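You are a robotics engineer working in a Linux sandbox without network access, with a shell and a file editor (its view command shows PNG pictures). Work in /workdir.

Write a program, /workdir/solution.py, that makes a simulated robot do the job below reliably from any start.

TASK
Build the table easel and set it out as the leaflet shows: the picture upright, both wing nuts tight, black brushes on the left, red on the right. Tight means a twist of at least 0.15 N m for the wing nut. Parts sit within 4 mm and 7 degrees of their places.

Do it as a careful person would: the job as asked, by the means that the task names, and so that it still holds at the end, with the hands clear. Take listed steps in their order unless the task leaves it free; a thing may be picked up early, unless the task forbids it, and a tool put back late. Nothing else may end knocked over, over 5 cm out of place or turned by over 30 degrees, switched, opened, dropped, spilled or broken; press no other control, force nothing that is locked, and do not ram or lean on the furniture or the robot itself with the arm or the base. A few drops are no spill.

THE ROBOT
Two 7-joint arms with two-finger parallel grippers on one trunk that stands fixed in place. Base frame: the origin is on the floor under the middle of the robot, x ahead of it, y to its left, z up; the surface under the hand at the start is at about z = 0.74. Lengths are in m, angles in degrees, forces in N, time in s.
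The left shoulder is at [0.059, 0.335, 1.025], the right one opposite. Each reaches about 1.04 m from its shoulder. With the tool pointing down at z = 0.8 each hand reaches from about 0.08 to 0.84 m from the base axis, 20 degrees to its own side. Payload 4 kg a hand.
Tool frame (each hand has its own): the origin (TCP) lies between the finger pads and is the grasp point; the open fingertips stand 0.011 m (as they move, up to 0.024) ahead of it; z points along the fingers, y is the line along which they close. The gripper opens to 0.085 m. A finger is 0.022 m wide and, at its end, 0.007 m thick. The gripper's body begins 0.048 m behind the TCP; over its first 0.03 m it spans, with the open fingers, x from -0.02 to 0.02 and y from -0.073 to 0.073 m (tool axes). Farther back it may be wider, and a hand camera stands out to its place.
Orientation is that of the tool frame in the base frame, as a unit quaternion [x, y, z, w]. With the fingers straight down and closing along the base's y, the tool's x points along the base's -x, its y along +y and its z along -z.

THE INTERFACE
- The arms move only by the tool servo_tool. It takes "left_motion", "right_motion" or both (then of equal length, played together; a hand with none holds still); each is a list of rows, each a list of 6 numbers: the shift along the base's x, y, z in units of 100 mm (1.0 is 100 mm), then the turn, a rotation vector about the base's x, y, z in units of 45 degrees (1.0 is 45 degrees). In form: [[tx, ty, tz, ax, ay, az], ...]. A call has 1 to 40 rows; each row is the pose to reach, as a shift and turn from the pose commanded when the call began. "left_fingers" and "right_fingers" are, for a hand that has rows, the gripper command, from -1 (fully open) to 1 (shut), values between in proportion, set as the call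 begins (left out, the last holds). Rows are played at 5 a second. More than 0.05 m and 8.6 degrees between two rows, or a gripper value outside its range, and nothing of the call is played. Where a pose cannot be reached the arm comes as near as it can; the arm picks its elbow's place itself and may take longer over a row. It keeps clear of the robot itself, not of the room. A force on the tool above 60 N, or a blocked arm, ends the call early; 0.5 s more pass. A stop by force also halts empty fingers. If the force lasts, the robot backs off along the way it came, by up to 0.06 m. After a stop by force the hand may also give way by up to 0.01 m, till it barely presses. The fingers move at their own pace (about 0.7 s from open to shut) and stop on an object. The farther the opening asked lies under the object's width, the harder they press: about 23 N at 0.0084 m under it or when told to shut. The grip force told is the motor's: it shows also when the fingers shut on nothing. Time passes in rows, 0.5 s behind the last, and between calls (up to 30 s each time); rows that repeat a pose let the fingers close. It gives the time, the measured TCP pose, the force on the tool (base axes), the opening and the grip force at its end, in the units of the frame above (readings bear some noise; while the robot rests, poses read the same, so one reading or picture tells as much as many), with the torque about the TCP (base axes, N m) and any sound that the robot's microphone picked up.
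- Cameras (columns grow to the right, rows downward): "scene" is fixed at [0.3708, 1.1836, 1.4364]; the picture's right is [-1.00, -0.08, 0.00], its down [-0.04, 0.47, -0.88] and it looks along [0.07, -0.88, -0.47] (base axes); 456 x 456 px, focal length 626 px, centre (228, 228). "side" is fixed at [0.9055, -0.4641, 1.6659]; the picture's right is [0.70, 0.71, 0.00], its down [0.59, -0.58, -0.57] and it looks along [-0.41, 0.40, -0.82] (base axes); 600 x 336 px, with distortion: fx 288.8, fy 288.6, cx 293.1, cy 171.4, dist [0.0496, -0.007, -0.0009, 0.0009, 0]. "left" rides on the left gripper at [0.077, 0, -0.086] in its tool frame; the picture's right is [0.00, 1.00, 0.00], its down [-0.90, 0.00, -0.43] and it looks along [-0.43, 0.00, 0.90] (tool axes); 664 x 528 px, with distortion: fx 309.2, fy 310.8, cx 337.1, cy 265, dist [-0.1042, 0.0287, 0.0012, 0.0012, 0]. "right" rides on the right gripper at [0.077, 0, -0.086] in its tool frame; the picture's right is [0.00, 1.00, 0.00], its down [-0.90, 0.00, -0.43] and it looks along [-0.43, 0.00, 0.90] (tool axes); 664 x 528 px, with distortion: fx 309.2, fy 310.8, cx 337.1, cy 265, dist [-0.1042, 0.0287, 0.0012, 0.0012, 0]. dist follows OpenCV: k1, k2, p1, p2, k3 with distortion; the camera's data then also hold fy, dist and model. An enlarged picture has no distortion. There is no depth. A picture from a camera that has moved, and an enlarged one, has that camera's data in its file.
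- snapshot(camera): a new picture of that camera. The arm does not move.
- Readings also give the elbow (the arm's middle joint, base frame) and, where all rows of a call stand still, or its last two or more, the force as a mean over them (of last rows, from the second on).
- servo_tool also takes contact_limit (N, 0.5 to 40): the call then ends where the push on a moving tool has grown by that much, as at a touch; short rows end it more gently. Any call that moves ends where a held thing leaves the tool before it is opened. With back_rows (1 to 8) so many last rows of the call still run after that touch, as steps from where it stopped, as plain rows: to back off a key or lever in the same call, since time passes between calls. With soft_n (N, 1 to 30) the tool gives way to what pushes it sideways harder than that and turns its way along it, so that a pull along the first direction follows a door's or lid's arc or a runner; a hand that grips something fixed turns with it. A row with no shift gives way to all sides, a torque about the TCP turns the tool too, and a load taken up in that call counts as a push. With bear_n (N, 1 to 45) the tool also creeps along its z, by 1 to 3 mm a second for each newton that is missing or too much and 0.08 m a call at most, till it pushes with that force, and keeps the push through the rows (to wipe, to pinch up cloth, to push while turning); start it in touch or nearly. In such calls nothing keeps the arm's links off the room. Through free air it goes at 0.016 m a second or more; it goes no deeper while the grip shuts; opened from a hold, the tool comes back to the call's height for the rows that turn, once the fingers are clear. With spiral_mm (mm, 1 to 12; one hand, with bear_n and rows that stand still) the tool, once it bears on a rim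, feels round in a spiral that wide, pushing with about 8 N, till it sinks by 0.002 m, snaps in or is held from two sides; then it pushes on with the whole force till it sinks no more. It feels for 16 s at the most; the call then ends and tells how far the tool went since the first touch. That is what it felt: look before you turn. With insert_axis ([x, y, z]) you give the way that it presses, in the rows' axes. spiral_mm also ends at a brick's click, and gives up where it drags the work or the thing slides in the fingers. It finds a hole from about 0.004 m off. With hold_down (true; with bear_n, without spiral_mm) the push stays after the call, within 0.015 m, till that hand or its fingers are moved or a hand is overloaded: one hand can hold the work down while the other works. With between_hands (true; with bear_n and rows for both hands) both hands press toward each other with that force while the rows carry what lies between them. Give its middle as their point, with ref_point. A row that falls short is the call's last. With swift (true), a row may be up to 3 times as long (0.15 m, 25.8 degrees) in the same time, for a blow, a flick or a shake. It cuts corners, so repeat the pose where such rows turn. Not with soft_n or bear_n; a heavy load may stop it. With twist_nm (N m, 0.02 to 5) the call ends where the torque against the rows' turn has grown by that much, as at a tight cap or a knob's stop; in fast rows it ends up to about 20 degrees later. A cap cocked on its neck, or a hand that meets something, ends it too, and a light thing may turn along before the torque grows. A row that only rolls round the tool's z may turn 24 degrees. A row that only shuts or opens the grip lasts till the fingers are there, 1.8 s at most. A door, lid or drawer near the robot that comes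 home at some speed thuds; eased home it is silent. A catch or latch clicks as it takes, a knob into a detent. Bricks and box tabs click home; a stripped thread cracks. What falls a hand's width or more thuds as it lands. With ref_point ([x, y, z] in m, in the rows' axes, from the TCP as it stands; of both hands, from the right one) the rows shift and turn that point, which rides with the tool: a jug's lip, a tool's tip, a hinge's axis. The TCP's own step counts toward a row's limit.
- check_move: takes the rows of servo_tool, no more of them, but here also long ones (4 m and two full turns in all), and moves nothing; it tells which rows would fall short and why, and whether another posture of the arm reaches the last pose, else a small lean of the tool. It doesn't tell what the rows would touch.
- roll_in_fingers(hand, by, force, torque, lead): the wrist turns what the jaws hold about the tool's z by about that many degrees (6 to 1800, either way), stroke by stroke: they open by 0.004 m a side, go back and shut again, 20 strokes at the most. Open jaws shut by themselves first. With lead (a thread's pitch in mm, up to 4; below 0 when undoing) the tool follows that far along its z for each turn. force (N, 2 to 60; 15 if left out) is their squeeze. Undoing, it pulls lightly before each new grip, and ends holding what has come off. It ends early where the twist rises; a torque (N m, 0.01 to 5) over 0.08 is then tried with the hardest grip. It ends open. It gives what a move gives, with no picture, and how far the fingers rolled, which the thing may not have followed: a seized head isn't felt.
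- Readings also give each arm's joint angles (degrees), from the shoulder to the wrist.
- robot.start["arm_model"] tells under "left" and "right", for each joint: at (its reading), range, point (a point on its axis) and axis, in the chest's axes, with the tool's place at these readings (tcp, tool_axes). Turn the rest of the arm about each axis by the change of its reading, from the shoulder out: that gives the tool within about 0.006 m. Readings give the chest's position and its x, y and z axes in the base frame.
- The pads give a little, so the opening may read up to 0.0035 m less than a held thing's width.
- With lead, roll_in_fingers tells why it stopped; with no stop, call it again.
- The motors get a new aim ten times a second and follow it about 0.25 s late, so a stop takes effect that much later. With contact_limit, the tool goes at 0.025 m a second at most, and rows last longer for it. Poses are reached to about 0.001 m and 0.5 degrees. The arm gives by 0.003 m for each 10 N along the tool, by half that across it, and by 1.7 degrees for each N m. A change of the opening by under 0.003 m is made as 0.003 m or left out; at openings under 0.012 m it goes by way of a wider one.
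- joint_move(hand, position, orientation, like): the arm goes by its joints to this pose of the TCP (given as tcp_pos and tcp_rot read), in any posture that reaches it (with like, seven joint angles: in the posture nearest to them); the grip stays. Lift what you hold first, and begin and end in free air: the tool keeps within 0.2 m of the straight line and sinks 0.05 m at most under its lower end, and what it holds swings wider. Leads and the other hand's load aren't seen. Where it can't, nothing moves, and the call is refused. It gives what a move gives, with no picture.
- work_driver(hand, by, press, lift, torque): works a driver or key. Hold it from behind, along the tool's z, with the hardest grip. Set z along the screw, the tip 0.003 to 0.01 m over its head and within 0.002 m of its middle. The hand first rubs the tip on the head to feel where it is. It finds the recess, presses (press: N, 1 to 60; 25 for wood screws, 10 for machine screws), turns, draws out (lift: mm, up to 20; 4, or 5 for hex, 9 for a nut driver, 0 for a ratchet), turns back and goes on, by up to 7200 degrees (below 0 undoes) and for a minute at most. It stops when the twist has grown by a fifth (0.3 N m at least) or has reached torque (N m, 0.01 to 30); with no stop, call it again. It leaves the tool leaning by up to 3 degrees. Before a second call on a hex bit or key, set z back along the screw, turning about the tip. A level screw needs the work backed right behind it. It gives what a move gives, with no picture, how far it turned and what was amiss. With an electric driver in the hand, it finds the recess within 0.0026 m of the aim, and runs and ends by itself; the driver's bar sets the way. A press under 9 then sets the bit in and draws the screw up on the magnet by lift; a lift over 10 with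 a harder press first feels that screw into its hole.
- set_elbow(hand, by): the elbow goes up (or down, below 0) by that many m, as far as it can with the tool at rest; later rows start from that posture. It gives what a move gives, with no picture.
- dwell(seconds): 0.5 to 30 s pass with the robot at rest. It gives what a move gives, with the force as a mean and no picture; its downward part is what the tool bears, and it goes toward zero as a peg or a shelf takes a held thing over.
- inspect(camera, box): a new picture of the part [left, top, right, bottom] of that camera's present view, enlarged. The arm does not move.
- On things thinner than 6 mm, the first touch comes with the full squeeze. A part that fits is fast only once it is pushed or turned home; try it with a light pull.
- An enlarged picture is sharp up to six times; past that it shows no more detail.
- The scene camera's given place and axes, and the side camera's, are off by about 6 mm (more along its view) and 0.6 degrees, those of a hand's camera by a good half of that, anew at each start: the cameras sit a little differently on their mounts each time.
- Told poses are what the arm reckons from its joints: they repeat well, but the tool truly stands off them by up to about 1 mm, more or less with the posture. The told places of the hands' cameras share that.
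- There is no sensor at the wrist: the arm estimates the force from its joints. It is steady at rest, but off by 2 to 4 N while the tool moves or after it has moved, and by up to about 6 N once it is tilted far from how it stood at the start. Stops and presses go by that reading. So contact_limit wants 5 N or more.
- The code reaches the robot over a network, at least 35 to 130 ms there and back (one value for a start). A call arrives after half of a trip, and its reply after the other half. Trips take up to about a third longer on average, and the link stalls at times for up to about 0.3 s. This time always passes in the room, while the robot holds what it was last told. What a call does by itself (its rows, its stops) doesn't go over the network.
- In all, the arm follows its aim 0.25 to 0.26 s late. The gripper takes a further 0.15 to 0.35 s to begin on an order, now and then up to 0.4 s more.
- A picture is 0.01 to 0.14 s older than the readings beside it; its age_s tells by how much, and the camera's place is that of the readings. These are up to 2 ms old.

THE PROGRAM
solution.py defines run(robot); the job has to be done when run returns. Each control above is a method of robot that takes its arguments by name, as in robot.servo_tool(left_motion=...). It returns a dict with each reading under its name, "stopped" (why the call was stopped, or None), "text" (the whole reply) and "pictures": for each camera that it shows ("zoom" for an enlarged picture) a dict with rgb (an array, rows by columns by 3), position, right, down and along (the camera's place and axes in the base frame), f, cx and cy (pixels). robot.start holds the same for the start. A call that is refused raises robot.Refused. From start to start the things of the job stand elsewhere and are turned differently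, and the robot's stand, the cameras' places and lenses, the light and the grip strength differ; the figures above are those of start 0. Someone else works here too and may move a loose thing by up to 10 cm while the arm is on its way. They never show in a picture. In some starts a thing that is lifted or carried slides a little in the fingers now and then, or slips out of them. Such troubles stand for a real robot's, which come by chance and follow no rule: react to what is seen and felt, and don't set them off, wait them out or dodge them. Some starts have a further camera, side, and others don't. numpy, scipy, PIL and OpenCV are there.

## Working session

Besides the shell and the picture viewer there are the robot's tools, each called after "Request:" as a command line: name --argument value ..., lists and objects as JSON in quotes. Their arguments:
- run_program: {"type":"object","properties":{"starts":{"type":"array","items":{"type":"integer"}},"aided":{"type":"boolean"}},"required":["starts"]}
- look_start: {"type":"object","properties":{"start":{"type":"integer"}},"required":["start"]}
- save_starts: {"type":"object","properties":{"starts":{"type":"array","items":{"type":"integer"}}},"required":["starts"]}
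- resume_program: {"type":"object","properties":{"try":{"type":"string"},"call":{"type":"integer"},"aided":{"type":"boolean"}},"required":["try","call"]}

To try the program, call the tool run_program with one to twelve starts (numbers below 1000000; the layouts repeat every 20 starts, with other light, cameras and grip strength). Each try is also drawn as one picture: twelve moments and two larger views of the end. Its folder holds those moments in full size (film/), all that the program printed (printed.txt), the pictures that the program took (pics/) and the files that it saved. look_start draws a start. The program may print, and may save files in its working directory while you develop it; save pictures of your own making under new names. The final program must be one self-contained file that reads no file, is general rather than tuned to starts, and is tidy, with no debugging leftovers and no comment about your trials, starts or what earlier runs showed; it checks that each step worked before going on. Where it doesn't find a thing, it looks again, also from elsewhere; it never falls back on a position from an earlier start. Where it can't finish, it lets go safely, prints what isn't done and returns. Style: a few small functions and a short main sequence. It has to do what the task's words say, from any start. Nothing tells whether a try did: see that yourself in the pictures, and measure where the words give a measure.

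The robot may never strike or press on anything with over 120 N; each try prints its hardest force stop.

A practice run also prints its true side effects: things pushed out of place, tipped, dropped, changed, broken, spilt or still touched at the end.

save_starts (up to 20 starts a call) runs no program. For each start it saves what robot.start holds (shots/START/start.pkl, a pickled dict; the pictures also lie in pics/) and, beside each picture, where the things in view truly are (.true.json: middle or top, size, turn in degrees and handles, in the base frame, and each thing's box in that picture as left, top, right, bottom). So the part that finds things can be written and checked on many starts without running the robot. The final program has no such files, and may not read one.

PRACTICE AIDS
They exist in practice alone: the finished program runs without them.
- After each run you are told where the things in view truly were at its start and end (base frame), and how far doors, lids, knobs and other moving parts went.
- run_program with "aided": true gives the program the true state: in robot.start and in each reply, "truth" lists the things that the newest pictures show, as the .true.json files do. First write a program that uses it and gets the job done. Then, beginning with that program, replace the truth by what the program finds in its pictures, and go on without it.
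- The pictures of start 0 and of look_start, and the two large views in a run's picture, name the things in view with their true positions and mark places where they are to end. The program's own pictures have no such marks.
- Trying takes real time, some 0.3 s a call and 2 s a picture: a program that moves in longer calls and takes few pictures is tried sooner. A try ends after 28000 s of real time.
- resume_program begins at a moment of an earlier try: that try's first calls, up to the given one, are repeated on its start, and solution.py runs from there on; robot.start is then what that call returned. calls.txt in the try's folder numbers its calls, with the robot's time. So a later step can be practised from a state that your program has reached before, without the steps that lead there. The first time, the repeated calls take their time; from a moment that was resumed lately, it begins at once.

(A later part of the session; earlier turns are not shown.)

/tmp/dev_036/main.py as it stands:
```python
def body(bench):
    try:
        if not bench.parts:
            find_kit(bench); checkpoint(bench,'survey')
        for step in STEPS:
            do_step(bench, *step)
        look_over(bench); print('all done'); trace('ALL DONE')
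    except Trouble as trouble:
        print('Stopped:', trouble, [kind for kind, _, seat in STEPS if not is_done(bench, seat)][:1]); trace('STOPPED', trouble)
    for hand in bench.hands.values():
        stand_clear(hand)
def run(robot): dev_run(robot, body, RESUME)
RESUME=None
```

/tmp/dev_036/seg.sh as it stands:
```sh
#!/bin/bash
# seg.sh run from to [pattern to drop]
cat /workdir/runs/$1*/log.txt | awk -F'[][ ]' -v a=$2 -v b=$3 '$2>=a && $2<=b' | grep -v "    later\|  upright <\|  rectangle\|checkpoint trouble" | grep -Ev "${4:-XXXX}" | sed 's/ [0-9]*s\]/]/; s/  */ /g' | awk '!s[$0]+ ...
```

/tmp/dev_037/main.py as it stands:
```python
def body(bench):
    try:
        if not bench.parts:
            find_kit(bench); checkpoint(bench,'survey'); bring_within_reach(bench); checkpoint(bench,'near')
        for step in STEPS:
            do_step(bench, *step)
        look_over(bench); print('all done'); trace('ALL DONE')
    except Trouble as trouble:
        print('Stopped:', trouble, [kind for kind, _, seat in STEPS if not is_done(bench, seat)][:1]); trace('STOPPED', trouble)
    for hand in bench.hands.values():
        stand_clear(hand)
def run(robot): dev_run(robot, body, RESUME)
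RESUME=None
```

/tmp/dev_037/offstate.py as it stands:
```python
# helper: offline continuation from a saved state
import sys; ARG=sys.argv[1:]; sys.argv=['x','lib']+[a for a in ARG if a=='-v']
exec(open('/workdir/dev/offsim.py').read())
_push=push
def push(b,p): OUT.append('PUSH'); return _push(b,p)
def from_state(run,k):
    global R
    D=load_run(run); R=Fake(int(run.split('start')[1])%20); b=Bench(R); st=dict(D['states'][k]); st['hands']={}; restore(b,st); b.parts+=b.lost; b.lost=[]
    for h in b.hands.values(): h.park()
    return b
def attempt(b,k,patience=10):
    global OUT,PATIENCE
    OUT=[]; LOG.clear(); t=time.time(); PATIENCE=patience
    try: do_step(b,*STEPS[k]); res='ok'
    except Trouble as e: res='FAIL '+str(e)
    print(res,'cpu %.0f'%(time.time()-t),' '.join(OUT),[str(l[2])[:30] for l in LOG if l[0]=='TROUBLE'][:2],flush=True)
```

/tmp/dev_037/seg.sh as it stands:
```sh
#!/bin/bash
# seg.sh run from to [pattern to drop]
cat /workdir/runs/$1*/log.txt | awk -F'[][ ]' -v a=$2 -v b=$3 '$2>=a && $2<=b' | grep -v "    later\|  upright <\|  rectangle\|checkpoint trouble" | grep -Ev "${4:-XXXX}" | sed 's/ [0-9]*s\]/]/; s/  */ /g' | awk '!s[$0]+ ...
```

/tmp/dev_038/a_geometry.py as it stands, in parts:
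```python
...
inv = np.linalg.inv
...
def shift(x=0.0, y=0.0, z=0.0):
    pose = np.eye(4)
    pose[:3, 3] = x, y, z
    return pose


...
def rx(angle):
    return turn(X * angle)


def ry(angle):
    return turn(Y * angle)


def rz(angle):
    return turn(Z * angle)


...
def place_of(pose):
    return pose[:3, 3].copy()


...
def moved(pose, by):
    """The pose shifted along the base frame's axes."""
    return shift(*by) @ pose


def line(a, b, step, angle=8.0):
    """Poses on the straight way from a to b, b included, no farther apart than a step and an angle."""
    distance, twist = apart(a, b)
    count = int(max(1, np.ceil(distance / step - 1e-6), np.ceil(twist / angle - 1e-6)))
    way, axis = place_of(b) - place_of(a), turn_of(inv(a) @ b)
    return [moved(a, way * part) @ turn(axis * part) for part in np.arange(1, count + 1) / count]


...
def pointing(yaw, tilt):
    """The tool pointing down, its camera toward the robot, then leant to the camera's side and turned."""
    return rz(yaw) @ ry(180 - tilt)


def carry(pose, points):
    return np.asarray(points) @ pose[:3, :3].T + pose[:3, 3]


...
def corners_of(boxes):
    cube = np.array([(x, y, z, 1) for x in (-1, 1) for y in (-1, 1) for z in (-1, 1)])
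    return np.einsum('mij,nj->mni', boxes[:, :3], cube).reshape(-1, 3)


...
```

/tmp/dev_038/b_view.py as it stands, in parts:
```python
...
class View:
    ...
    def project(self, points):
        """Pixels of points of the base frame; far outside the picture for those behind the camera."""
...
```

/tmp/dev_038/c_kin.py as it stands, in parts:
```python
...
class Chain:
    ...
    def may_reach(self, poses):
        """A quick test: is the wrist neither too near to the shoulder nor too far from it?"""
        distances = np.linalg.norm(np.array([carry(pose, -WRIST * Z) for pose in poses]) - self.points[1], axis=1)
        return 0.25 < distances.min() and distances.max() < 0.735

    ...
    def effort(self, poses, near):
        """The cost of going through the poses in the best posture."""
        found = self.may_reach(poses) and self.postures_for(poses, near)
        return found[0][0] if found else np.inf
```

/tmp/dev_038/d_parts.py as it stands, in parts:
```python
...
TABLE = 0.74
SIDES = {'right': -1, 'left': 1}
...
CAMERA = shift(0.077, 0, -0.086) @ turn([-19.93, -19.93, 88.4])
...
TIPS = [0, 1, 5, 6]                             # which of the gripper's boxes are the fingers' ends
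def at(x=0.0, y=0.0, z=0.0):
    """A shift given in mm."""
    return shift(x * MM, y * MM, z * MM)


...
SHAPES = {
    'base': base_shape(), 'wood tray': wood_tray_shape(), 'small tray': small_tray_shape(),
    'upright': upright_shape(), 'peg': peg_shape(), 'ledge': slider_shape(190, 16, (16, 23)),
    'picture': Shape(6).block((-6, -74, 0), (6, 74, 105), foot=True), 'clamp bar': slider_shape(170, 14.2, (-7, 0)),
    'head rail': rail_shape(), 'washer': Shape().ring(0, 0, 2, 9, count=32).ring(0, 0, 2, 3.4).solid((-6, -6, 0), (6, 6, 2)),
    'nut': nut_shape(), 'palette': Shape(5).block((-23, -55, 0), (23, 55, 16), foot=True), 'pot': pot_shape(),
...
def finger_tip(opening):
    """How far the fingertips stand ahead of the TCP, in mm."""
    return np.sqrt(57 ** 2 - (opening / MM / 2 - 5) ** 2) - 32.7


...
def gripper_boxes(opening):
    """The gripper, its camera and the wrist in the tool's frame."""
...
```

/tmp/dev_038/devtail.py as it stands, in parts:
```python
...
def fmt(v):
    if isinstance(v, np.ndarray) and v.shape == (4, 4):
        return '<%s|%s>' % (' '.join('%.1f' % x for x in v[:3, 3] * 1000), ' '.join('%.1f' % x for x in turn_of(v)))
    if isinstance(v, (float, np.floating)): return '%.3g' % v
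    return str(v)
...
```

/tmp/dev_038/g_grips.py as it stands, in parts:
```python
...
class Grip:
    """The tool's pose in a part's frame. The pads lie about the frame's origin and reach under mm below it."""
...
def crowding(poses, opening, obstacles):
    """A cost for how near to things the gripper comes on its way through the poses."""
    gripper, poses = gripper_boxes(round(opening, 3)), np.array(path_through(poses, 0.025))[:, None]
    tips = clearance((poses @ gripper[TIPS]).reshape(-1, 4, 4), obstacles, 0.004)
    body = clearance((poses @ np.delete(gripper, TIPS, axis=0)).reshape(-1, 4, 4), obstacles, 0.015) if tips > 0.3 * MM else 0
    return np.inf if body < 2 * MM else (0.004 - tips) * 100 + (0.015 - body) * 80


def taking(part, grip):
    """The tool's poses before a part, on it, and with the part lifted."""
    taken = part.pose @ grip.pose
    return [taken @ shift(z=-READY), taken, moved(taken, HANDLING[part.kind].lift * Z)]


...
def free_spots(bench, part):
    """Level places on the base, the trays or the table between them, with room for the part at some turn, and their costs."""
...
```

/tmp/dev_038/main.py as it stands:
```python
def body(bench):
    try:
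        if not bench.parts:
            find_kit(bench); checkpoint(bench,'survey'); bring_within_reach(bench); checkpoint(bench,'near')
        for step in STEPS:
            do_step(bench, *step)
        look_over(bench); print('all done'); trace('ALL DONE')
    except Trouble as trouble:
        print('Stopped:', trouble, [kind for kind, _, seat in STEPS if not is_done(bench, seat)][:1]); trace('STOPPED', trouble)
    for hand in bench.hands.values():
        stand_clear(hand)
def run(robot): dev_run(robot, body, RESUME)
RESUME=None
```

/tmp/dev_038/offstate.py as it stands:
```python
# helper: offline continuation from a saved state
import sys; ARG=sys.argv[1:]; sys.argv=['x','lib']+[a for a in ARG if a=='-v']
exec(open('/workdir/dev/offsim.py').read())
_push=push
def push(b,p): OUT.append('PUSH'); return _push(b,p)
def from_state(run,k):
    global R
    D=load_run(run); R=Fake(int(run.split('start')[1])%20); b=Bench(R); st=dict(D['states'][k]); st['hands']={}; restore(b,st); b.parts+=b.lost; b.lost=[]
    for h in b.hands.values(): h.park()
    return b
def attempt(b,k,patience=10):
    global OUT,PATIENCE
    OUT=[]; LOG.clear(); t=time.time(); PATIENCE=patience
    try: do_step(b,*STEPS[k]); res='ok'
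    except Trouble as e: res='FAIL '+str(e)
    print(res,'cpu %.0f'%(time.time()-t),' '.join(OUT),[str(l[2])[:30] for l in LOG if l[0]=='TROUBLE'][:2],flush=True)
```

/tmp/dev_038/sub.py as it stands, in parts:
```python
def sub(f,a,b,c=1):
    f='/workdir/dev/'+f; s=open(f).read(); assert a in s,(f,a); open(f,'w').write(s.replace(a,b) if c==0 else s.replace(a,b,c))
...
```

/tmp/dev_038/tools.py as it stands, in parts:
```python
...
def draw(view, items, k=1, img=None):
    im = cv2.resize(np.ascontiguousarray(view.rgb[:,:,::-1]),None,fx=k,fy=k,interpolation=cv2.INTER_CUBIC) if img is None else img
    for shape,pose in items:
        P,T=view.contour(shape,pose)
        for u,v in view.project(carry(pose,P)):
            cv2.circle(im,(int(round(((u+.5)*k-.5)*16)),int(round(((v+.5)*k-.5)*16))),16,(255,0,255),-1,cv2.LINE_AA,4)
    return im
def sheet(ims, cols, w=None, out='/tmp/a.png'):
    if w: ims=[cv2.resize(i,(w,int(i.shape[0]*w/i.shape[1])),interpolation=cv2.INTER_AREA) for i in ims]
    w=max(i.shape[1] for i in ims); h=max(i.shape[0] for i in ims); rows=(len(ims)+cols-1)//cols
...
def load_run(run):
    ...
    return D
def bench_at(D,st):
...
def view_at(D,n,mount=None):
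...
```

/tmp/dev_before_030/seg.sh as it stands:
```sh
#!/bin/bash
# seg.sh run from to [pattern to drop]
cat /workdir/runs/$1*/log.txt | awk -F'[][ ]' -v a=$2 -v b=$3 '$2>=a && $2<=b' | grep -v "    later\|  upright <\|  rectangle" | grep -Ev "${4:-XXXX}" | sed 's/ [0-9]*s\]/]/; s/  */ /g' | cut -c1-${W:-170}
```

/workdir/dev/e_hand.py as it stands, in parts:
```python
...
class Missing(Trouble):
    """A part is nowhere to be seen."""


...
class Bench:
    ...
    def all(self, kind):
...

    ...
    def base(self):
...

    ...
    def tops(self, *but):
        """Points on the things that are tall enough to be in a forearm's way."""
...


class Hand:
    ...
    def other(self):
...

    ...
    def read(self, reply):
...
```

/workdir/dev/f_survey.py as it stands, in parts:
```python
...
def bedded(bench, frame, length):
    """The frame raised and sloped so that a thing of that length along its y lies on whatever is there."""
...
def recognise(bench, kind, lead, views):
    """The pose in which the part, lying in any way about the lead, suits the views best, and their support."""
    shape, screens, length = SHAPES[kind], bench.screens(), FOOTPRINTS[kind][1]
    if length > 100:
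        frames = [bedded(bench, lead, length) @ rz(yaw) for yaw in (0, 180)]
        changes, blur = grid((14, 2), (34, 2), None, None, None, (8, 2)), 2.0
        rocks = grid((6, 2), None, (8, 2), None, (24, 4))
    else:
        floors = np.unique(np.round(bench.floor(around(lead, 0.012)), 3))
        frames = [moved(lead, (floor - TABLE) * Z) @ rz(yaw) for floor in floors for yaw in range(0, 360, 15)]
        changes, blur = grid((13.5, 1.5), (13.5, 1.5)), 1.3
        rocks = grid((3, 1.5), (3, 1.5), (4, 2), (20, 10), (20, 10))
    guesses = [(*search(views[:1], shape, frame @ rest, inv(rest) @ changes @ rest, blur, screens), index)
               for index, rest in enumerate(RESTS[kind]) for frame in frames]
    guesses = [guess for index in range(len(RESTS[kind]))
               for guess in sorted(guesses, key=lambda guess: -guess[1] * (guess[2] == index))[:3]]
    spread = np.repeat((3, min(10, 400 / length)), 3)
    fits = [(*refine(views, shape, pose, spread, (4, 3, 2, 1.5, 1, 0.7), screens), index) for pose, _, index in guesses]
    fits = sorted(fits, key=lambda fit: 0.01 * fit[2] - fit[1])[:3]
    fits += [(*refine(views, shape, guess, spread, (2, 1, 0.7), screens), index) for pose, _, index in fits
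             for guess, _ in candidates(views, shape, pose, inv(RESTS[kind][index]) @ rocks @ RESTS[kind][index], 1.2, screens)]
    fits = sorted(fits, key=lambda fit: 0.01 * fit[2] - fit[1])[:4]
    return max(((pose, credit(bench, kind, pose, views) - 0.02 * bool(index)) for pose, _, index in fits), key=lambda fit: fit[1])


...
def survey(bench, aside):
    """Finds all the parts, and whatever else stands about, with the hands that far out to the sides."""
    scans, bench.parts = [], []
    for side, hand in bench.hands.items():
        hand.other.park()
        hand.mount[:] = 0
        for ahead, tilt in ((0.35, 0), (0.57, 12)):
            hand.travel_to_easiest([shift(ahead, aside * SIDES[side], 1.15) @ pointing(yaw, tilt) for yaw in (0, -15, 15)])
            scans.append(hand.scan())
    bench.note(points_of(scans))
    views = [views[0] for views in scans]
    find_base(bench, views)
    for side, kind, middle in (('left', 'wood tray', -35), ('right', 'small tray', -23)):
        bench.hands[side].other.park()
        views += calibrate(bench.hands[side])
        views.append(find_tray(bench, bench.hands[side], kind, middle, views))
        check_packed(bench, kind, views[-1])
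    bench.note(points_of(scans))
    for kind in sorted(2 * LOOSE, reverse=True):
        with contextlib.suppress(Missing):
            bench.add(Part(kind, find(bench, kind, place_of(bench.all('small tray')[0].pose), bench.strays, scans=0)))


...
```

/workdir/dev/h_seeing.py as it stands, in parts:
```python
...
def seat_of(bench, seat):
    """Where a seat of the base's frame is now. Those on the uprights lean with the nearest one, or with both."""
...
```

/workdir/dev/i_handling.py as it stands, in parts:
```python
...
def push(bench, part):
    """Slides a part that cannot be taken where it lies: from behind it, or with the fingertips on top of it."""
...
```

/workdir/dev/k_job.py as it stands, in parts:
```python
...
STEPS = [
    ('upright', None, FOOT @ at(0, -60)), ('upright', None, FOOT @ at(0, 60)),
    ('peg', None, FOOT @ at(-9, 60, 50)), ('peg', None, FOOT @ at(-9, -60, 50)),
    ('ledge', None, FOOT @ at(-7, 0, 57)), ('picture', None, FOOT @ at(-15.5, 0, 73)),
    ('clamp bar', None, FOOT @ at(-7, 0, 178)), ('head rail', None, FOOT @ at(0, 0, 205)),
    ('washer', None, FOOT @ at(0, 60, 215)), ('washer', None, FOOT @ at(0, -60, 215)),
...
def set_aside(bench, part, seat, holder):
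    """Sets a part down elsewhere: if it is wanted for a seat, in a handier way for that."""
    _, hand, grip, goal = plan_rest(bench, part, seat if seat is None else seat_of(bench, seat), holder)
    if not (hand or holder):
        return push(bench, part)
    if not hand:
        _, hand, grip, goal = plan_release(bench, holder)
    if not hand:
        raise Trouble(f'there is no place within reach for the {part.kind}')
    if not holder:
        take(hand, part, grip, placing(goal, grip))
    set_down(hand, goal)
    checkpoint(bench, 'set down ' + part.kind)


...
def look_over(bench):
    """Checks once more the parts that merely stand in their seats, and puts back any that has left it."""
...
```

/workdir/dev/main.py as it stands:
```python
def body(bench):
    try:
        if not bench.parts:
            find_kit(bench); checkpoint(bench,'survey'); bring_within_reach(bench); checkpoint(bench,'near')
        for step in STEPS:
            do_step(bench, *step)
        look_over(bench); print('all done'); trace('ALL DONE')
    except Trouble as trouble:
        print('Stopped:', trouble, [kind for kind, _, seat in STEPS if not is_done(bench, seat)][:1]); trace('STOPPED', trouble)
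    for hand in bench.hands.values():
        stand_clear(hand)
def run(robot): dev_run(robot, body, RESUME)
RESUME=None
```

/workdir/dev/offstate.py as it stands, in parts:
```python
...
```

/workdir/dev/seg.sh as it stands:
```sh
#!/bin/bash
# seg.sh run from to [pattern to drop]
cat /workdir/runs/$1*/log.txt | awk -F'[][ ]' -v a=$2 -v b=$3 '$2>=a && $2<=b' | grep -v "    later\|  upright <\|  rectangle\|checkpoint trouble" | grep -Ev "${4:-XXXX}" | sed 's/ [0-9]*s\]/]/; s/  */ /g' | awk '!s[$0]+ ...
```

```bash
cd /workdir; sed -n 1,110p dev/a_geometry.py | grep -A5 "^def pointing\|^def around\|^def apart\|^def line" ; cat > /tmp/t3.py <<'E'
exec(open('/workdir/dev/offstate.py').read())
def edge_grips():
    grips=[]
    for turn_,depth,places in ((0,42.5,(0,-60,60)),(180,42.5,(0,-60,60)),(90,64,(0,-38,38)),(-90,64,(0,-38,38))):
        for along in places:
            for yaw in (-90,90):
                for roll in (0,-8,8,-16,16,-24,24):
                    for tilt in (0,-35,35):
                        g=Grip(at(z=52.5)@rx(turn_)@at(0,along,depth)@ry(roll)@rz(yaw),tilt,12,10,abs(roll)/8,22); g.desc=(turn_,along,yaw,roll,tilt); grips.append(g)
    return grips
G=edge_grips(); print(len(G))
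def test(b,p,name):
    things=b.things(p); out=[]
    for h in b.hands.values(): h.chain.avoid,h.chain.tops=h.other.chain.column,b.tops(p)
    for g in G:
        poses=taking(p,g)
        if poses[1][2,2]>0: continue
        for h in b.hands.values():
            if h.chain.may_reach(poses):
                c=crowding(poses[:2],g.open,things)
                if np.isfinite(c):
                    e=h.chain.effort(poses,h.joints)
                    out.append((round(c+e+g.cost,1),round(c,1),h.side[0],g.desc))
    out.sort(); print(name,fmt(p.pose),len(out),sum(np.isfinite(o[0]) for o in out),[o for o in out[:4]],flush=True)
for run,k in (('038_start121',363),('038_start130',None),('038_start127',None),('038_start138',None),('038_start125',None),('038_start124',None))[int(ARG[0])::2]:
    D=load_run(run)
    if k is None: k=max(n for n,s in D['states'].items() if not any(q['kind']=='picture' and q['seat'] is not None for q in s['parts']) and all(h['load'] is None for h in s['hands'].values()))
    b=from_state(run,k); p=b.all('picture')[0]; T=b.all('wood tray')[0].pose
    for name,pose in (('back',at(62,0,38.5)@ry(90)),('fwd',at(45,0,31.5)@ry(-89)),('fwd low',at(35,0,12)@ry(-80)),('back lean',at(76,0,12)@ry(40)),('back far',at(100,0,40)@ry(109))):
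        p.pose=T@pose; test(b,p,run[4:]+' '+name)
E
(python3 /tmp/t3.py 0 > /tmp/o0 & python3 /tmp/t3.py 1 > /tmp/o1; wait) ; cat /tmp/o0 /tmp/o1 | sed 's/np.float64//g' | cut -c1-260
```

```text
def apart(a, b):
    """Distance and angle between two poses."""
    return np.linalg.norm(a[:3, 3] - b[:3, 3]), np.linalg.norm(turn_of(inv(a) @ b))


def moved(pose, by):
--
def line(a, b, step, angle=8.0):
    """Poses on the straight way from a to b, b included, no farther apart than a step and an angle."""
    distance, twist = apart(a, b)
    count = int(max(1, np.ceil(distance / step - 1e-6), np.ceil(twist / angle - 1e-6)))
    way, axis = place_of(b) - place_of(a), turn_of(inv(a) @ b)
    return [moved(a, way * part) @ turn(axis * part) for part in np.arange(1, count + 1) / count]
--
def pointing(yaw, tilt):
    """The tool pointing down, its camera toward the robot, then leant to the camera's side and turned."""
    return rz(yaw) @ ry(180 - tilt)


def carry(pose, points):
--
def around(pose, radius):
    return carry(pose, radius * np.r_[np.eye(3), -np.eye(3)])


def unit(vectors):
    vectors = np.asarray(vectors, float)
504
start121 back <543.0 367.3 778.5|-3.2 90.0 3.2> 0 0 []
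start121 fwd <526.1 366.1 771.5|3.2 -89.0 3.2> 0 0 []
start121 fwd low <516.1 365.4 752.0|2.8 -80.0 3.4> 0 0 []
start121 back lean <557.0 368.3 752.0|-1.4 40.0 3.9> 41 28 [((4.5), (0.0), 'l', (0, -60, 90, -24, -35)), ((4.5), (0.0), 'l', (0, -60, 90, -24, 0)), ((4.5), (0.0), 'l', (0, 0, 90, -24, 0)), ((4.5), (0.0), 'l', (0, 60, 90, -24, 0))]
start121 back far <581.0 370.0 780.0|-3.9 109.0 2.8> 0 0 []
start127 back <564.7 249.0 778.5|-1.3 90.0 1.3> 1 0 [((inf), (0.9), 'r', (90, 38, -90, -24, 0))]
start127 fwd <547.7 248.5 771.5|1.3 -89.0 1.3> 0 0 []
start127 fwd low <537.7 248.2 752.0|1.1 -80.0 1.4> 0 0 []
start127 back lean <578.7 249.4 752.0|-0.6 40.0 1.6> 31 27 [((4.7), (0.0), 'l', (0, -60, 90, -24, -35)), ((4.7), (0.0), 'l', (0, 0, 90, -24, -35)), ((4.9), (0.0), 'l', (-90, -38, 90, -24, 0)), ((4.9), (0.0), 'l', (-90, -38, 90, -24, 35))]
start127 back far <602.7 250.0 780.0|-1.5 109.0 1.1> 0 0 []
start125 back <519.8 303.5 778.5|-2.0 90.0 2.0> 2 0 [((inf), (0.9), 'l', (90, 38, -90, -24, 0)), ((inf), (0.9), 'r', (90, 38, -90, -24, 0))]
start125 fwd <502.8 302.8 771.5|2.0 -89.0 2.0> 0 0 []
start125 fwd low <492.8 302.3 752.0|1.8 -80.0 2.1> 0 0 []
start125 back lean <533.8 304.1 752.0|-0.9 40.0 2.4> 53 42 [((4.0), (0.0), 'l', (0, -60, 90, -16, -35)), ((4.1), (0.0), 'l', (0, 0, 90, -24, 0)), ((4.1), (0.0), 'l', (0, 60, 90, -24, 0)), ((4.2), (0.0), 'l', (0, -60, 90, -24, 0))]
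start125 back far <557.8 305.2 780.0|-2.4 109.0 1.7> 0 0 []
504
start130 back <588.3 338.4 778.5|-3.5 90.0 3.6> 1 0 [((inf), (0.9), 'r', (90, 38, -90, -24, 0))]
start130 fwd <571.4 337.1 771.5|3.5 -88.9 3.6> 0 0 []
start130 fwd low <561.4 336.3 752.0|3.2 -80.0 3.8> 0 0 []
start130 back lean <602.3 339.5 752.0|-1.6 40.0 4.3> 12 12 [((5.5), (0.0), 'l', (0, -60, 90, -24, -35)), ((5.8), (0.0), 'l', (0, -60, -90, -24, 35)), ((7.2), (0.0), 'l', (0, 0, 90, -24, -35)), ((7.3), (0.0), 'l', (-90, -38, 90, -24, 35))]
start130 back far <626.2 341.4 780.0|-4.3 108.9 3.1> 0 0 []
start138 back <598.0 273.8 778.5|1.3 90.0 -1.3> 0 0 []
start138 fwd <581.0 274.3 771.5|-1.3 -89.0 -1.3> 0 0 []
start138 fwd low <571.1 274.6 752.0|-1.2 -80.0 -1.4> 0 0 []
start138 back lean <612.0 273.4 752.0|0.6 40.0 -1.6> 10 8 [((6.4), (0.0), 'l', (0, -60, 90, -24, -35)), ((6.5), (1.0), 'l', (-90, -38, 90, -24, 0)), ((6.7), (0.0), 'l', (0, -60, -90, -24, 35)), ((6.9), (1.0), 'l', (-90, -38, -90, -24, 0))]
start138 back far <636.0 272.7 780.0|1.6 109.0 -1.1> 0 0 []
start124 back <553.7 195.6 778.6|1.2 90.0 -1.2> 0 0 []
start124 fwd <536.7 196.0 771.6|-1.2 -89.0 -1.2> 0 0 []
start124 fwd low <526.7 196.3 752.1|-1.1 -80.0 -1.3> 0 0 []
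start124 back lean <567.6 195.2 752.1|0.5 40.0 -1.5> 34 31 [((4.7), (0.0), 'l', (-90, -38, 90, -24, 35)), ((4.7), (0.0), 'l', (-90, -38, 90, -16, 35)), ((4.7), (0.0), 'l', (0, -60, 90, -24, -35)), ((4.7), (0.0), 'l', (0, 0, 90, -24, -35))]
start124 back far <591.6 194.5 780.1|1.5 109.0 -1.1> 0 0 []
```

```bash
cd /workdir; python3 - <<'E'
exec(open('/workdir/dev/tools.py').read())
ims=[]
for d in sorted(glob.glob('runs/03[78]_*'))[::2]:
    if not os.path.exists(d+'/dev.pkl'): continue
    D=load_run(d.split('/')[1]); best={}
    for l in D['looks']:
        ps=[p for p in l['state']['parts'] if p['kind']=='picture']
        if not ps: continue
        P=ps[0]['pose']; cam=l['state']['hands'][l['side']]['pose']@CAMERA; e=carry(inv(P),place_of(cam))-(0,0,.05); dist=np.linalg.norm(e)
        c=carry(inv(cam),carry(P,(0,0,.05)))
        if c[2]<.1 or np.abs(c[:2]/c[2]).max()>.55: continue
        for s in (1,-1):
            sc=s*e[0]/dist**2
            if sc>best.get(s,(0,))[0]: best[s]=(sc,l['n'],P)
    for s in (-1,1):
        if s not in best: ims.append(np.zeros((200,200,3),np.uint8)); continue
        v=view_at(D,best[s][1]); px=v.project(carry(best[s][2],(0,0,.05))); f=v.focal[0]*.11/np.linalg.norm(place_of(v.pose)-place_of(best[s][2]))
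        ims.append(cv2.resize(cv2.getRectSubPix(np.ascontiguousarray(v.rgb[:,:,::-1]),(int(2*f),int(2*f)),tuple(map(float,px))),(200,200)))
sheet(ims,8)
E
```

```text
(no output)
```

View /tmp/a.png

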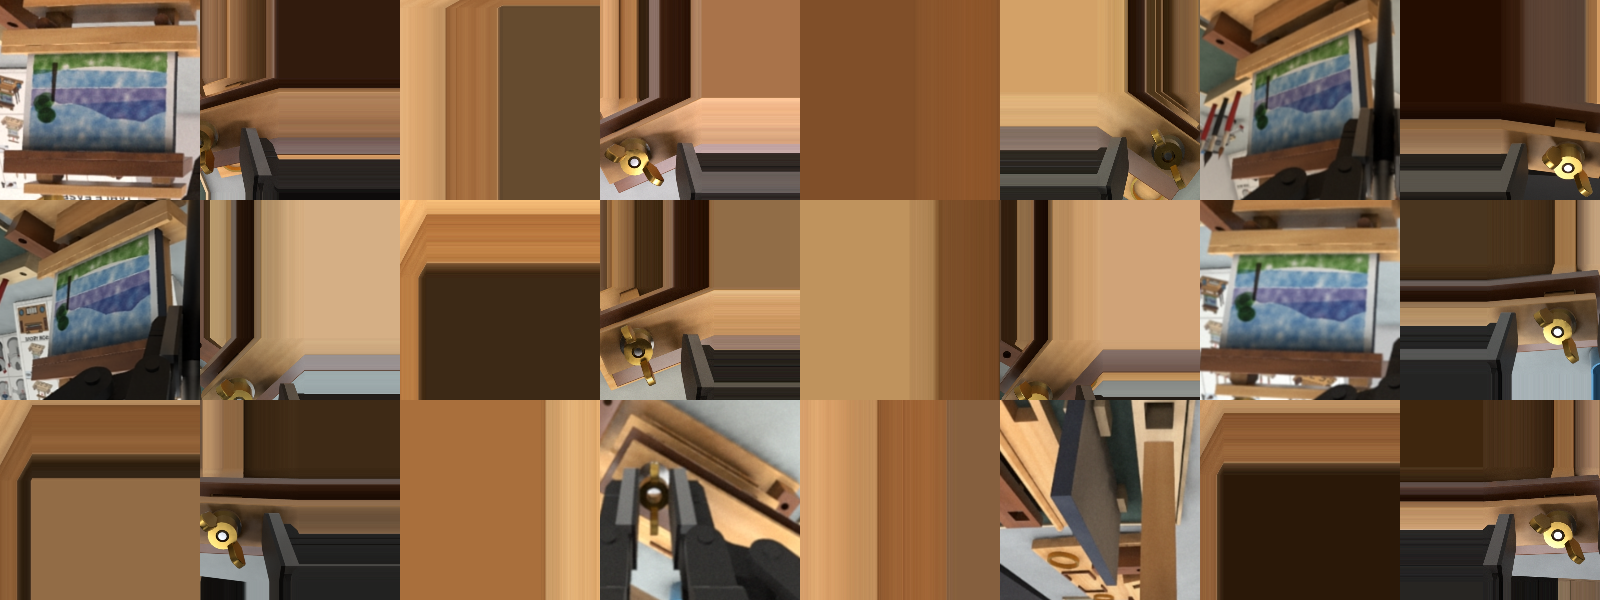

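```bash
cd /workdir; cat > /tmp/t4.py <<'E'
exec(open('/workdir/dev/offstate.py').read())
def press(side,pitch,lean,yaw):
    return at(0,74*side,70)@ry(-pitch)@rx(-lean*side)@at(0,7.3*side)@pointing(yaw,0)@at(z=-finger_tip(0))
def test(b,p,name):
    things=b.things(p); out=[]; t=time.time()
    for h in b.hands.values(): h.chain.avoid,h.chain.tops=h.other.chain.column,b.tops(p)
    spots=[s for s,_ in free_spots(b,p)]
    res={}
    for h in b.hands.values():
      s=SIDES[h.side]
      for pitch,lean,yaw in itertools.product(range(-120,121,15),(12,25),(0,180)):
        g=press(s,pitch,lean,yaw); T=p.pose@g
        if T[2,2]>-.3: continue
        T=moved(T,max(0,TABLE+.0015-corners_of(T@gripper_boxes(0)[TIPS])[:,2].min())*Z)
        poses=[moved(T,.012*s*p.pose[:3,1])@shift(z=-.06),moved(T,.012*s*p.pose[:3,1]),T,moved(T,.06*Z)]
        if not h.chain.may_reach(poses) or not np.isfinite(crowding(poses,0,things)): continue
        e0=h.chain.effort(poses,h.joints)
        if not np.isfinite(e0): continue
        res.setdefault((h.side,'take'),[]).append((pitch,round(e0)))
        for i,sp in enumerate(spots):
            if abs(sp[1,1])<.5: continue
            end=[moved(sp@g,.06*Z),sp@g]
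            if h.chain.may_reach(end) and np.isfinite(crowding(end,0,things)):
                e=h.chain.effort(poses+end,h.joints)
                if np.isfinite(e): res.setdefault((h.side,i),[]).append((round(e,1),pitch,lean,yaw))
    both=sorted((min(res['left',i])[0]+min(res['right',i])[0],i,min(res['left',i]),min(res['right',i])) for i in range(len(spots)) if ('left',i) in res and ('right',i) in res)
    print(name,fmt(p.pose),'L',sorted({a for a,_ in res.get(('left','take'),[])}),'R',sorted({a for a,_ in res.get(('right','take'),[])}),len(spots),len(both),[(place_of(spots[o[1]]).round(2),o[2],o[3]) for o in both[:1]],'%.0fs'%(time.time()-t),flush=True)
for run,k in (('038_start121',363),('038_start130',None),('038_start127',None),('038_start138',None))[int(ARG[0])::2]:
    D=load_run(run)
    if k is None: k=max(n for n,s in D['states'].items() if not any(q['kind']=='picture' and q['seat'] is not None for q in s['parts']) and all(h['load'] is None for h in s['hands'].values()))
    b=from_state(run,k); p=b.all('picture')[0]; T=b.all('wood tray')[0].pose
    for name,pose in (('back',T@at(62,0,38.5)@ry(90)),('fwd',T@at(45,0,31.5)@ry(-89)),('base',b.base.pose@at(-90,0,33)@ry(90)),('base fwd',b.base.pose@at(20,0,33)@ry(-90))):
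        p.pose=pose; test(b,p,run[4:]+' '+name)
E
(python3 /tmp/t4.py 0 > /tmp/o0 & python3 /tmp/t4.py 1 > /tmp/o1; wait) ; cat /tmp/o0 /tmp/o1 | sed 's/np.float64//g' | cut -c1-260
```

```text
start121 back <543.0 367.3 778.5|-3.2 90.0 3.2> L [75, 90, 105] R [] 1 0 [] 6s
start121 fwd <526.1 366.1 771.5|3.2 -89.0 3.2> L [-120, -105, -90, -75, -60, -45] R [-105, -90, -75, -60, -45, -30] 1 0 [] 6s
start121 base <413.5 39.3 773.2|-5.9 90.1 5.9> L [75, 90, 105, 120] R [75, 90, 105, 120] 2 0 [] 5s
start121 base fwd <522.6 53.7 772.8|5.9 -89.6 5.9> L [-90] R [-90] 2 0 [] 4s
start127 back <564.7 249.0 778.5|-1.3 90.0 1.3> L [75, 90, 105] R [90, 105] 4 0 [] 5s
start127 fwd <547.7 248.5 771.5|1.3 -89.0 1.3> L [-120, -105, -90, -75, -60] R [-105, -90, -75, -60, -45, -30] 4 0 [] 5s
start127 base <407.9 -59.1 772.7|-4.6 89.8 4.1> L [75, 90, 105, 120] R [75, 90, 105, 120] 4 1 [(array([0.72, 0.27, 0.74]), ((3.4), 75, 12, 180), ((4.2), 75, 12, 180))] 8s
start127 base fwd <517.3 -48.5 772.9|4.1 -90.1 4.6> L [-90] R [-90] 4 0 [] 4s
start130 back <588.3 338.4 778.5|-3.5 90.0 3.6> L [75, 90, 105] R [] 6 0 [] 6s
start130 fwd <571.4 337.1 771.5|3.5 -88.9 3.6> L [-120, -105, -90, -75, -60, -45, -30] R [-90, -75, -60, -45, -30] 6 0 [] 6s
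start130 base <441.3 23.6 773.2|-1.1 90.0 0.9> L [75, 90, 105, 120] R [75, 90, 105, 120] 6 1 [(array([0.75, 0.34, 0.74]), ((2.7), 75, 12, 180), ((6.0), 75, 12, 180))] 6s
start130 base fwd <551.2 26.1 773.2|0.9 -90.0 1.1> L [-90] R [-90] 6 0 [] 4s
start138 back <598.0 273.8 778.5|1.3 90.0 -1.3> L [75, 90, 105] R [105] 5 0 [] 4s
start138 fwd <581.0 274.3 771.5|-1.3 -89.0 -1.3> L [-120, -105, -90, -75, -60, -45, -30] R [-105, -90, -75, -60, -45, -30] 5 0 [] 5s
start138 base <437.9 -49.9 773.5|-4.9 90.0 4.8> L [75, 90, 105, 120] R [75, 90, 105, 120] 6 1 [(array([0.75, 0.28, 0.74]), ((3.0), 75, 12, 180), ((4.6), 75, 12, 180))] 8s
start138 base fwd <547.2 -38.1 773.3|4.8 -89.8 4.9> L [-90] R [-90] 6 0 [] 5s
```

```bash
cd /workdir; cat > /tmp/e3.py <<'E'
exec(open('/workdir/dev/sub.py').read())
sub('f_survey.py','''        frames = [bedded(bench, lead, length) @ rz(yaw) for yaw in (0, 180)]
''','''        frames = [bedded(bench, lead, length) @ rz(yaw) for yaw in (0, 180)]
        if kind == 'picture':       # its outline does not tell its face from its back, but a fall does not spin it round
            frames = [max(frames, key=lambda frame: frame[1, 1])]
''')
sub('k_job.py','''    if not (hand or holder):
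        return push(bench, part)
''','''    if not (hand or holder):
        if part.kind == 'picture':
            raise Missing('the picture lies where no hand can take it')
        return push(bench, part)
''')
sub('e_hand.py','"""A part is nowhere to be seen."""','"""A part is not to be had."""')
sub('main.py',"RESUME=None","RESUME=('038_start131',572)")
E
python3 /tmp/e3.py; cat >> dev/main.py <<'E'
E
cat dev/build.sh; tail -3 dev/main.py
```

```text
#!/bin/bash
# dev build: sources + tracing harness + the given main
cd /workdir; cat dev/[a-z]_*.py dev/devtail.py ${1:-dev/main.py} > solution.py; python3 -c "import ast;ast.parse(open('solution.py').read())"; python3 -m pyflakes solution.py 2>/dev/null | grep -v "imported but\|redefinition" | head
        stand_clear(hand)
def run(robot): dev_run(robot, body, RESUME)
RESUME=('038_start131',572)
```

```bash
cd /workdir; python3 - <<'E'
s=open('dev/main.py').read()
s=s.replace("for step in STEPS:","for step in STEPS[:UPTO]:").replace("        look_over(bench); print","        UPTO or look_over(bench); print")
s+="UPTO=10\n"
open('dev/main.py','w').write(s)
E
bash dev/build.sh
```

```text
(no output)
```

Request:
resume_program --try "038_start131" --call 572

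```text
start 131: the program ran to its end; ended at 4414 s after 2129 calls; force stops 0; side effects: none; picture: runs/039_start131/film.png
truly, at the start (base frame, m): easel base middle [0.489, -0.042, 0.77], turned -86.0 degrees; easel upright middle [0.597, 0.347, 0.859], turned -81.0 degrees; ledge peg middle [0.409, -0.266, 0.761], turned -90.0 degrees; steel washer middle [0.406, -0.366, 0.756], turned -90.0 degrees; blue water pot middle [0.666, -0.124, 0.761], turned -69.0 degrees; easel upright middle [0.615, 0.229, 0.859], turned -81.0 degrees; ledge peg middle [0.41, -0.316, 0.761], turned -90.0 degrees; steel washer middle [0.406, -0.416, 0.756], turned -90.0 degrees; blue water pot middle [0.723, -0.428, 0.761], turned 20.0 degrees; easel ledge middle [0.5, 0.272, 0.757], turned -81.0 degrees; painted landscape block middle [0.554, 0.28, 0.798], turned -81.0 degrees; easel clamp bar middle [0.436, 0.262, 0.758], turned -81.0 degrees; easel head rail middle [0.373, 0.252, 0.758], turned -81.0 degrees; four well china palette middle [0.467, -0.34, 0.754], turned -90.0 degrees; black mop paintbrush middle [0.583, -0.265, 0.83], turned -90.0 degrees; black mop paintbrush middle [0.584, -0.365, 0.83], turned -90.0 degrees
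truly, at the end (base frame, m): easel base middle [0.499, -0.044, 0.77], turned -84.0 degrees; easel upright middle [0.579, -0.096, 0.875], turned -84.0 degrees; ledge peg middle [0.55, 0.021, 0.815], turned -84.0 degrees; steel washer middle [0.59, 0.025, 0.976], turned -120.0 degrees; blue water pot middle [0.666, -0.124, 0.761], turned -69.0 degrees; easel upright middle [0.567, 0.023, 0.875], turned -84.0 degrees; ledge peg middle [0.562, -0.098, 0.815], turned -94.0 degrees; steel washer middle [0.59, 0.025, 0.978], turned -115.0 degrees; blue water pot middle [0.723, -0.428, 0.761], turned 20.0 degrees; easel ledge middle [0.558, -0.038, 0.833], turned -84.0 degrees; painted landscape block middle [0.561, -0.038, 0.891], turned -84.0 degrees; easel clamp bar middle [0.581, -0.036, 0.944], turned -84.0 degrees; easel head rail middle [0.594, -0.034, 0.97], turned -84.0 degrees; four well china palette middle [0.467, -0.341, 0.754], turned -90.0 degrees; black mop paintbrush middle [0.583, -0.265, 0.83], turned -90.0 degrees; black mop paintbrush middle [0.584, -0.365, 0.83], turned -90.0 degrees
[2701 4414s] EXC 2781, in call < 979, in follow < 990, in go < 1068, in drive < 1158, in travel_to_easiest < 1186, in go_and_look RuntimeError: dev guard
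[2701 4414s] real 2.62e+03 cpu 476
```

```bash
cd /workdir; W=150 bash dev/seg.sh 039_start131 570 620 | head -40; grep -n "TROUBLE\|checkpoint done\|checkpoint hover\|\] tip" runs/039_start131/log.txt | cut -c1-120 | head -40
```

```text
[579] creep 1.06 None [ 2.2 -1.5 2.4]
[586] group base 10 inf <0.3 -0.1 -0.4|0.3 0.4 -0.0> 0.786
[586] group upright 9 inf <0.0 -0.0 -0.1|-0.0 0.0 0.0> 0.792
[586] seated2 washer <-0.2 -0.1 -0.6|-0.1 -0.3 -0.0> 0.5
[597] recognise washer <574.7 12.1 740.0|0.0 0.0 0.0> [] [] -2.32
[597] recognise washer <578.6 9.0 740.0|0.0 0.0 15.0> [] [] -2.37
[597] recognise washer <583.2 7.1 740.0|0.0 0.0 30.0> [] [] -2.41
[597] recognise washer <571.7 9.1 736.0|-20.0 -20.0 0.0> [] [] -8.02
[610] recognise washer <277.7 23.6 738.0|21.8 21.4 -162.0> [0.31 0.15] [1. 1.] -4.99
[610] recognise washer <277.0 22.2 738.0|9.0 -2.4 -164.8> [0.27 0.19] [1. 1.] -2.86
[610] recognise washer <278.8 22.3 745.6|-3.2 18.0 104.6> [0.27 0.13] [1. 1.] 3.27
[610] recognise washer <277.7 21.1 743.9|-0.9 15.8 104.1> [0.23 0.19] [1. 1.] 1.89
[615] recognise washer <286.5 88.0 738.9|84.5 -43.2 -101.9> [0.71] [1.] -9.35
[615] recognise washer <286.5 85.7 736.2|84.8 -44.4 -101.9> [0.73] [1.] -12.1
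[615] recognise washer <286.6 85.6 735.4|-93.9 -31.7 112.1> [0.69] [1.] -12.9
[615] recognise washer <286.7 88.9 737.3|-36.7 -73.3 47.9> [0.65] [1.] -10.9
217:[1003 1599s] TROUBLE washer the washer was not found
228:[1016 1624s] === checkpoint hover washer
243:[1028 1640s] tip -0.652
253:[1036 1650s] === checkpoint done washer
526:[1615 2614s] TROUBLE washer the washer was not found
615:[1815 2966s] TROUBLE washer the washer is not where it was
717:[1995 3255s] TROUBLE washer the washer is not where it was
944:[2464 3993s] TROUBLE washer the washer was not found
```

```bash
cd /workdir; python3 - <<'E'
exec(open('/workdir/dev/tools.py').read())
D=load_run('039_start131'); ns=[l['n'] for l in D['looks']]; print(ns[:8],[n for n in ns if 1010<n<1045])
ims=[]
for n in ns[:2]+[n for n in ns if 1017<n<1040][:4]:
    v=view_at(D,n); b=bench_at(D,v.state); S=seat_of(b,STEPS[8][2]); px=v.project(carry(S,(0,0,.004))); f=v.focal[0]*.025/np.linalg.norm(place_of(v.pose)-place_of(S))
    im=draw(v,[(SHAPES['washer'],S)],1) if 0 else np.ascontiguousarray(v.rgb[:,:,::-1])
    ims.append(cv2.resize(cv2.getRectSubPix(im,(int(2*f),int(2*f)),tuple(map(float,px))),(400,400),interpolation=cv2.INTER_CUBIC))
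sheet(ims,3)
E
sed -n 228,253p runs/039_start131/log.txt | cut -c1-130
```

```text
[583, 586, 589, 597, 600, 601, 603, 605] [1012, 1014, 1015, 1018, 1020, 1021, 1036, 1043]
[1016 1624s] === checkpoint hover washer
[1018 1625s] aside [-20.34  -2.74 -17.29]
[1020 1626s] held washer <-0.2 -0.0 -0.2|-0.0 -0.1 0.0> 0.923
[1021 1626s]   group base 9 inf <-0.7 -0.4 0.2|0.3 0.4 -0.0> 0.71
[1021 1626s]   group upright 8 inf <-0.1 -0.0 0.0|0.0 0.1 0.1> 0.742
[1021 1626s]   group base 9 0.085 <0.0 -0.0 0.0|-0.0 0.0 -0.1> 0.719
[1021 1626s]   stud <0.5 0.4 0.0|0.0 -0.0 -0.0> 0.792
[1023 1629s] lined <0.4 0.2 -0.0|-0.1 0.2 -0.1>
[1025 1634s]   * servo_tool stopped in row 16 (right hand): TOUCH
[1025 1634s]   creep 6.36 stop [-3.3 -0.7 -1.3]
[1026 1637s]   * servo_tool stopped in row 10 (right hand): TOUCH
[1026 1637s]   creep 6.39 stop [-2.9  0.1 -1. ]
[1027 1639s]   * servo_tool stopped in row 8 (right hand): TOUCH
[1027 1639s]   creep 6.35 stop [-3.2 -0.9 -0.8]
[1027 1639s] feed 10.3 <-1.5 -0.0 10.3|-0.2 0.3 0.1>
[1028 1640s] tip -0.652
[1031 1643s] peck 0
[1032 1647s]   creep -0.269 None [-1.3 -1.6 -0.4]
[1032 1647s] feed 4.73 <-0.1 -0.3 4.7|0.0 0.1 0.0>
[1033 1648s]   creep -0.171 None [-1.1 -1.7 -0.4]
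[1033 1648s] feed 4.83 <-0.2 -0.3 4.8|0.0 0.1 0.0>
[1036 1650s]   group base 10 inf <0.2 -0.7 0.2|0.2 0.2 -0.1> 0.649
[1036 1650s]   group base 10 inf <-0.0 0.0 0.1|0.0 0.0 0.0> 0.662
[1036 1650s]   group upright 9 inf <-0.0 0.1 0.0|0.0 -0.0 -0.2> 0.728
[1036 1650s] seated washer <-0.0 0.0 0.2|0.1 0.1 -0.0> 0.904
[1036 1650s] === checkpoint done washer
```

View /tmp/a.png

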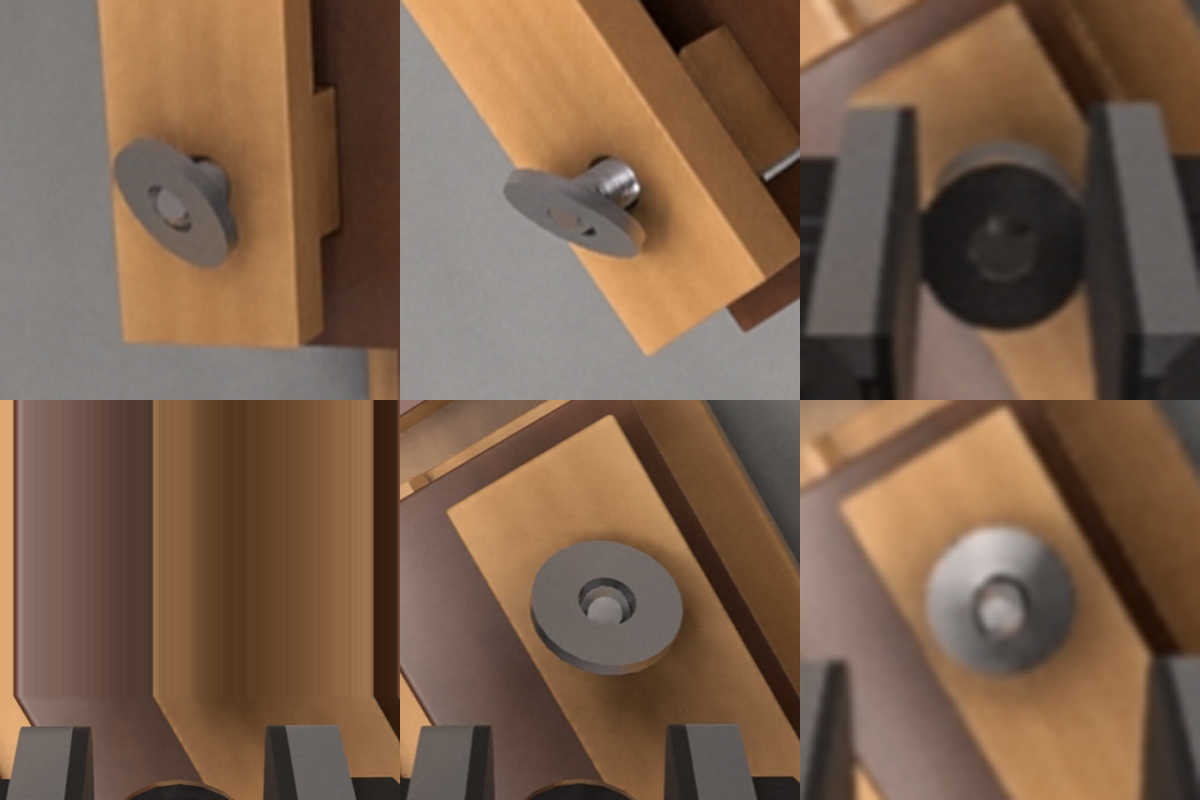

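```bash
cd /workdir; sed -n 1,6p runs/039_start131/log.txt | cut -c1-150; grep -n "" runs/039_start131/calls.txt | sed -n '570,584p' | cut -c1-260; python3 - <<'E'
exec(open('/workdir/dev/tools.py').read())
D=load_run('039_start131'); st=D['states'][572]; b=bench_at(D,st); print(fmt(seat_of(b,STEPS[8][2])), [(p.kind,fmt(p.pose)) for p in b.lost]); print({s:fmt(h.pose) for s,h in b.hands.items()})
E
```

```text
[579 922s]   creep 1.06 None [ 2.2 -1.5  2.4]
[586 931s]   group base 10 inf <0.3 -0.1 -0.4|0.3 0.4 -0.0> 0.786
[586 931s]   group upright 9 inf <0.0 -0.0 -0.1|-0.0 0.0 0.0> 0.792
[586 931s] seated2 washer <-0.2 -0.1 -0.6|-0.1 -0.3 -0.0> 0.5
[597 953s] recognise washer <574.7 12.1 740.0|0.0 0.0 0.0> [] [] -2.32
[597 953s] recognise washer <578.6 9.0 740.0|0.0 0.0 15.0> [] [] -2.37
570:570 909.9 s servo_tool
571:571 910.7 s servo_tool
572:572 910.7 s inspect
573:573 911.5 s servo_tool
574:574 913.1 s servo_tool
575:575 915.4 s servo_tool
576:576 917.5 s servo_tool
577:577 918.5 s servo_tool
578:578 919.4 s servo_tool
579:579 922.1 s servo_tool
580:580 924.1 s servo_tool
581:581 925.8 s servo_tool
582:582 928.1 s servo_tool
583:583 928.1 s inspect
584:584 928.9 s servo_tool
<588.0 25.5 977.2|-0.4 12.0 6.1> [('washer', '<588.0 25.5 977.2|-3.5 11.6 -24.0>')]
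{'right': '<380.1 -450.1 1100.2|152.9 94.9 -0.1>', 'left': '<520.8 68.2 1141.3|-133.0 109.0 -37.7>'}
```

```bash
cd /workdir; ls runs/039_start131/film; python3 - <<'E'
exec(open('/workdir/dev/tools.py').read())
ims=[]
for run,ns in (('038_start131',(557,569,572)),('039_start131',(583,586))):
  D=load_run(run); have=[l['n'] for l in D['looks']]
  for n in ns:
    n=min(have,key=lambda m:abs(m-n))
    v=view_at(D,n); b=bench_at(D,v.state); S=seat_of(b,STEPS[8][2]); px=v.project(carry(S,(0,0,.004))); f=v.focal[0]*.025/np.linalg.norm(place_of(v.pose)-place_of(S))
    im=np.ascontiguousarray(v.rgb[:,:,::-1]).copy()
    for a,c in ((X,(0,0,255)),(Y,(0,255,0))):
        q=v.project(carry(S,np.array([a*.012,a*.022]))); cv2.line(im,tuple(q[0].astype(int).tolist()),tuple(q[1].astype(int).tolist()),c,1)
    ims.append(cv2.resize(cv2.getRectSubPix(im,(int(2*f),int(2*f)),tuple(map(float,px))),(320,320),interpolation=cv2.INTER_CUBIC))
    print(n,carry(inv(S),place_of(v.pose)))
sheet(ims,5)
E
```

```text
00_0s.png
01_87s.png
02_197s.png
03_475s.png
04_808s.png
05_1106s.png
06_1513s.png
07_2069s.png
08_2684s.png
09_3305s.png
10_3860s.png
11_4414s.png
557 [0.01 0.02 0.17]
572 [-0.15 -0.01  0.24]
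572 [-0.15 -0.01  0.24]
583 [-0.1  -0.04  0.26]
586 [-0.19  0.01  0.21]
```

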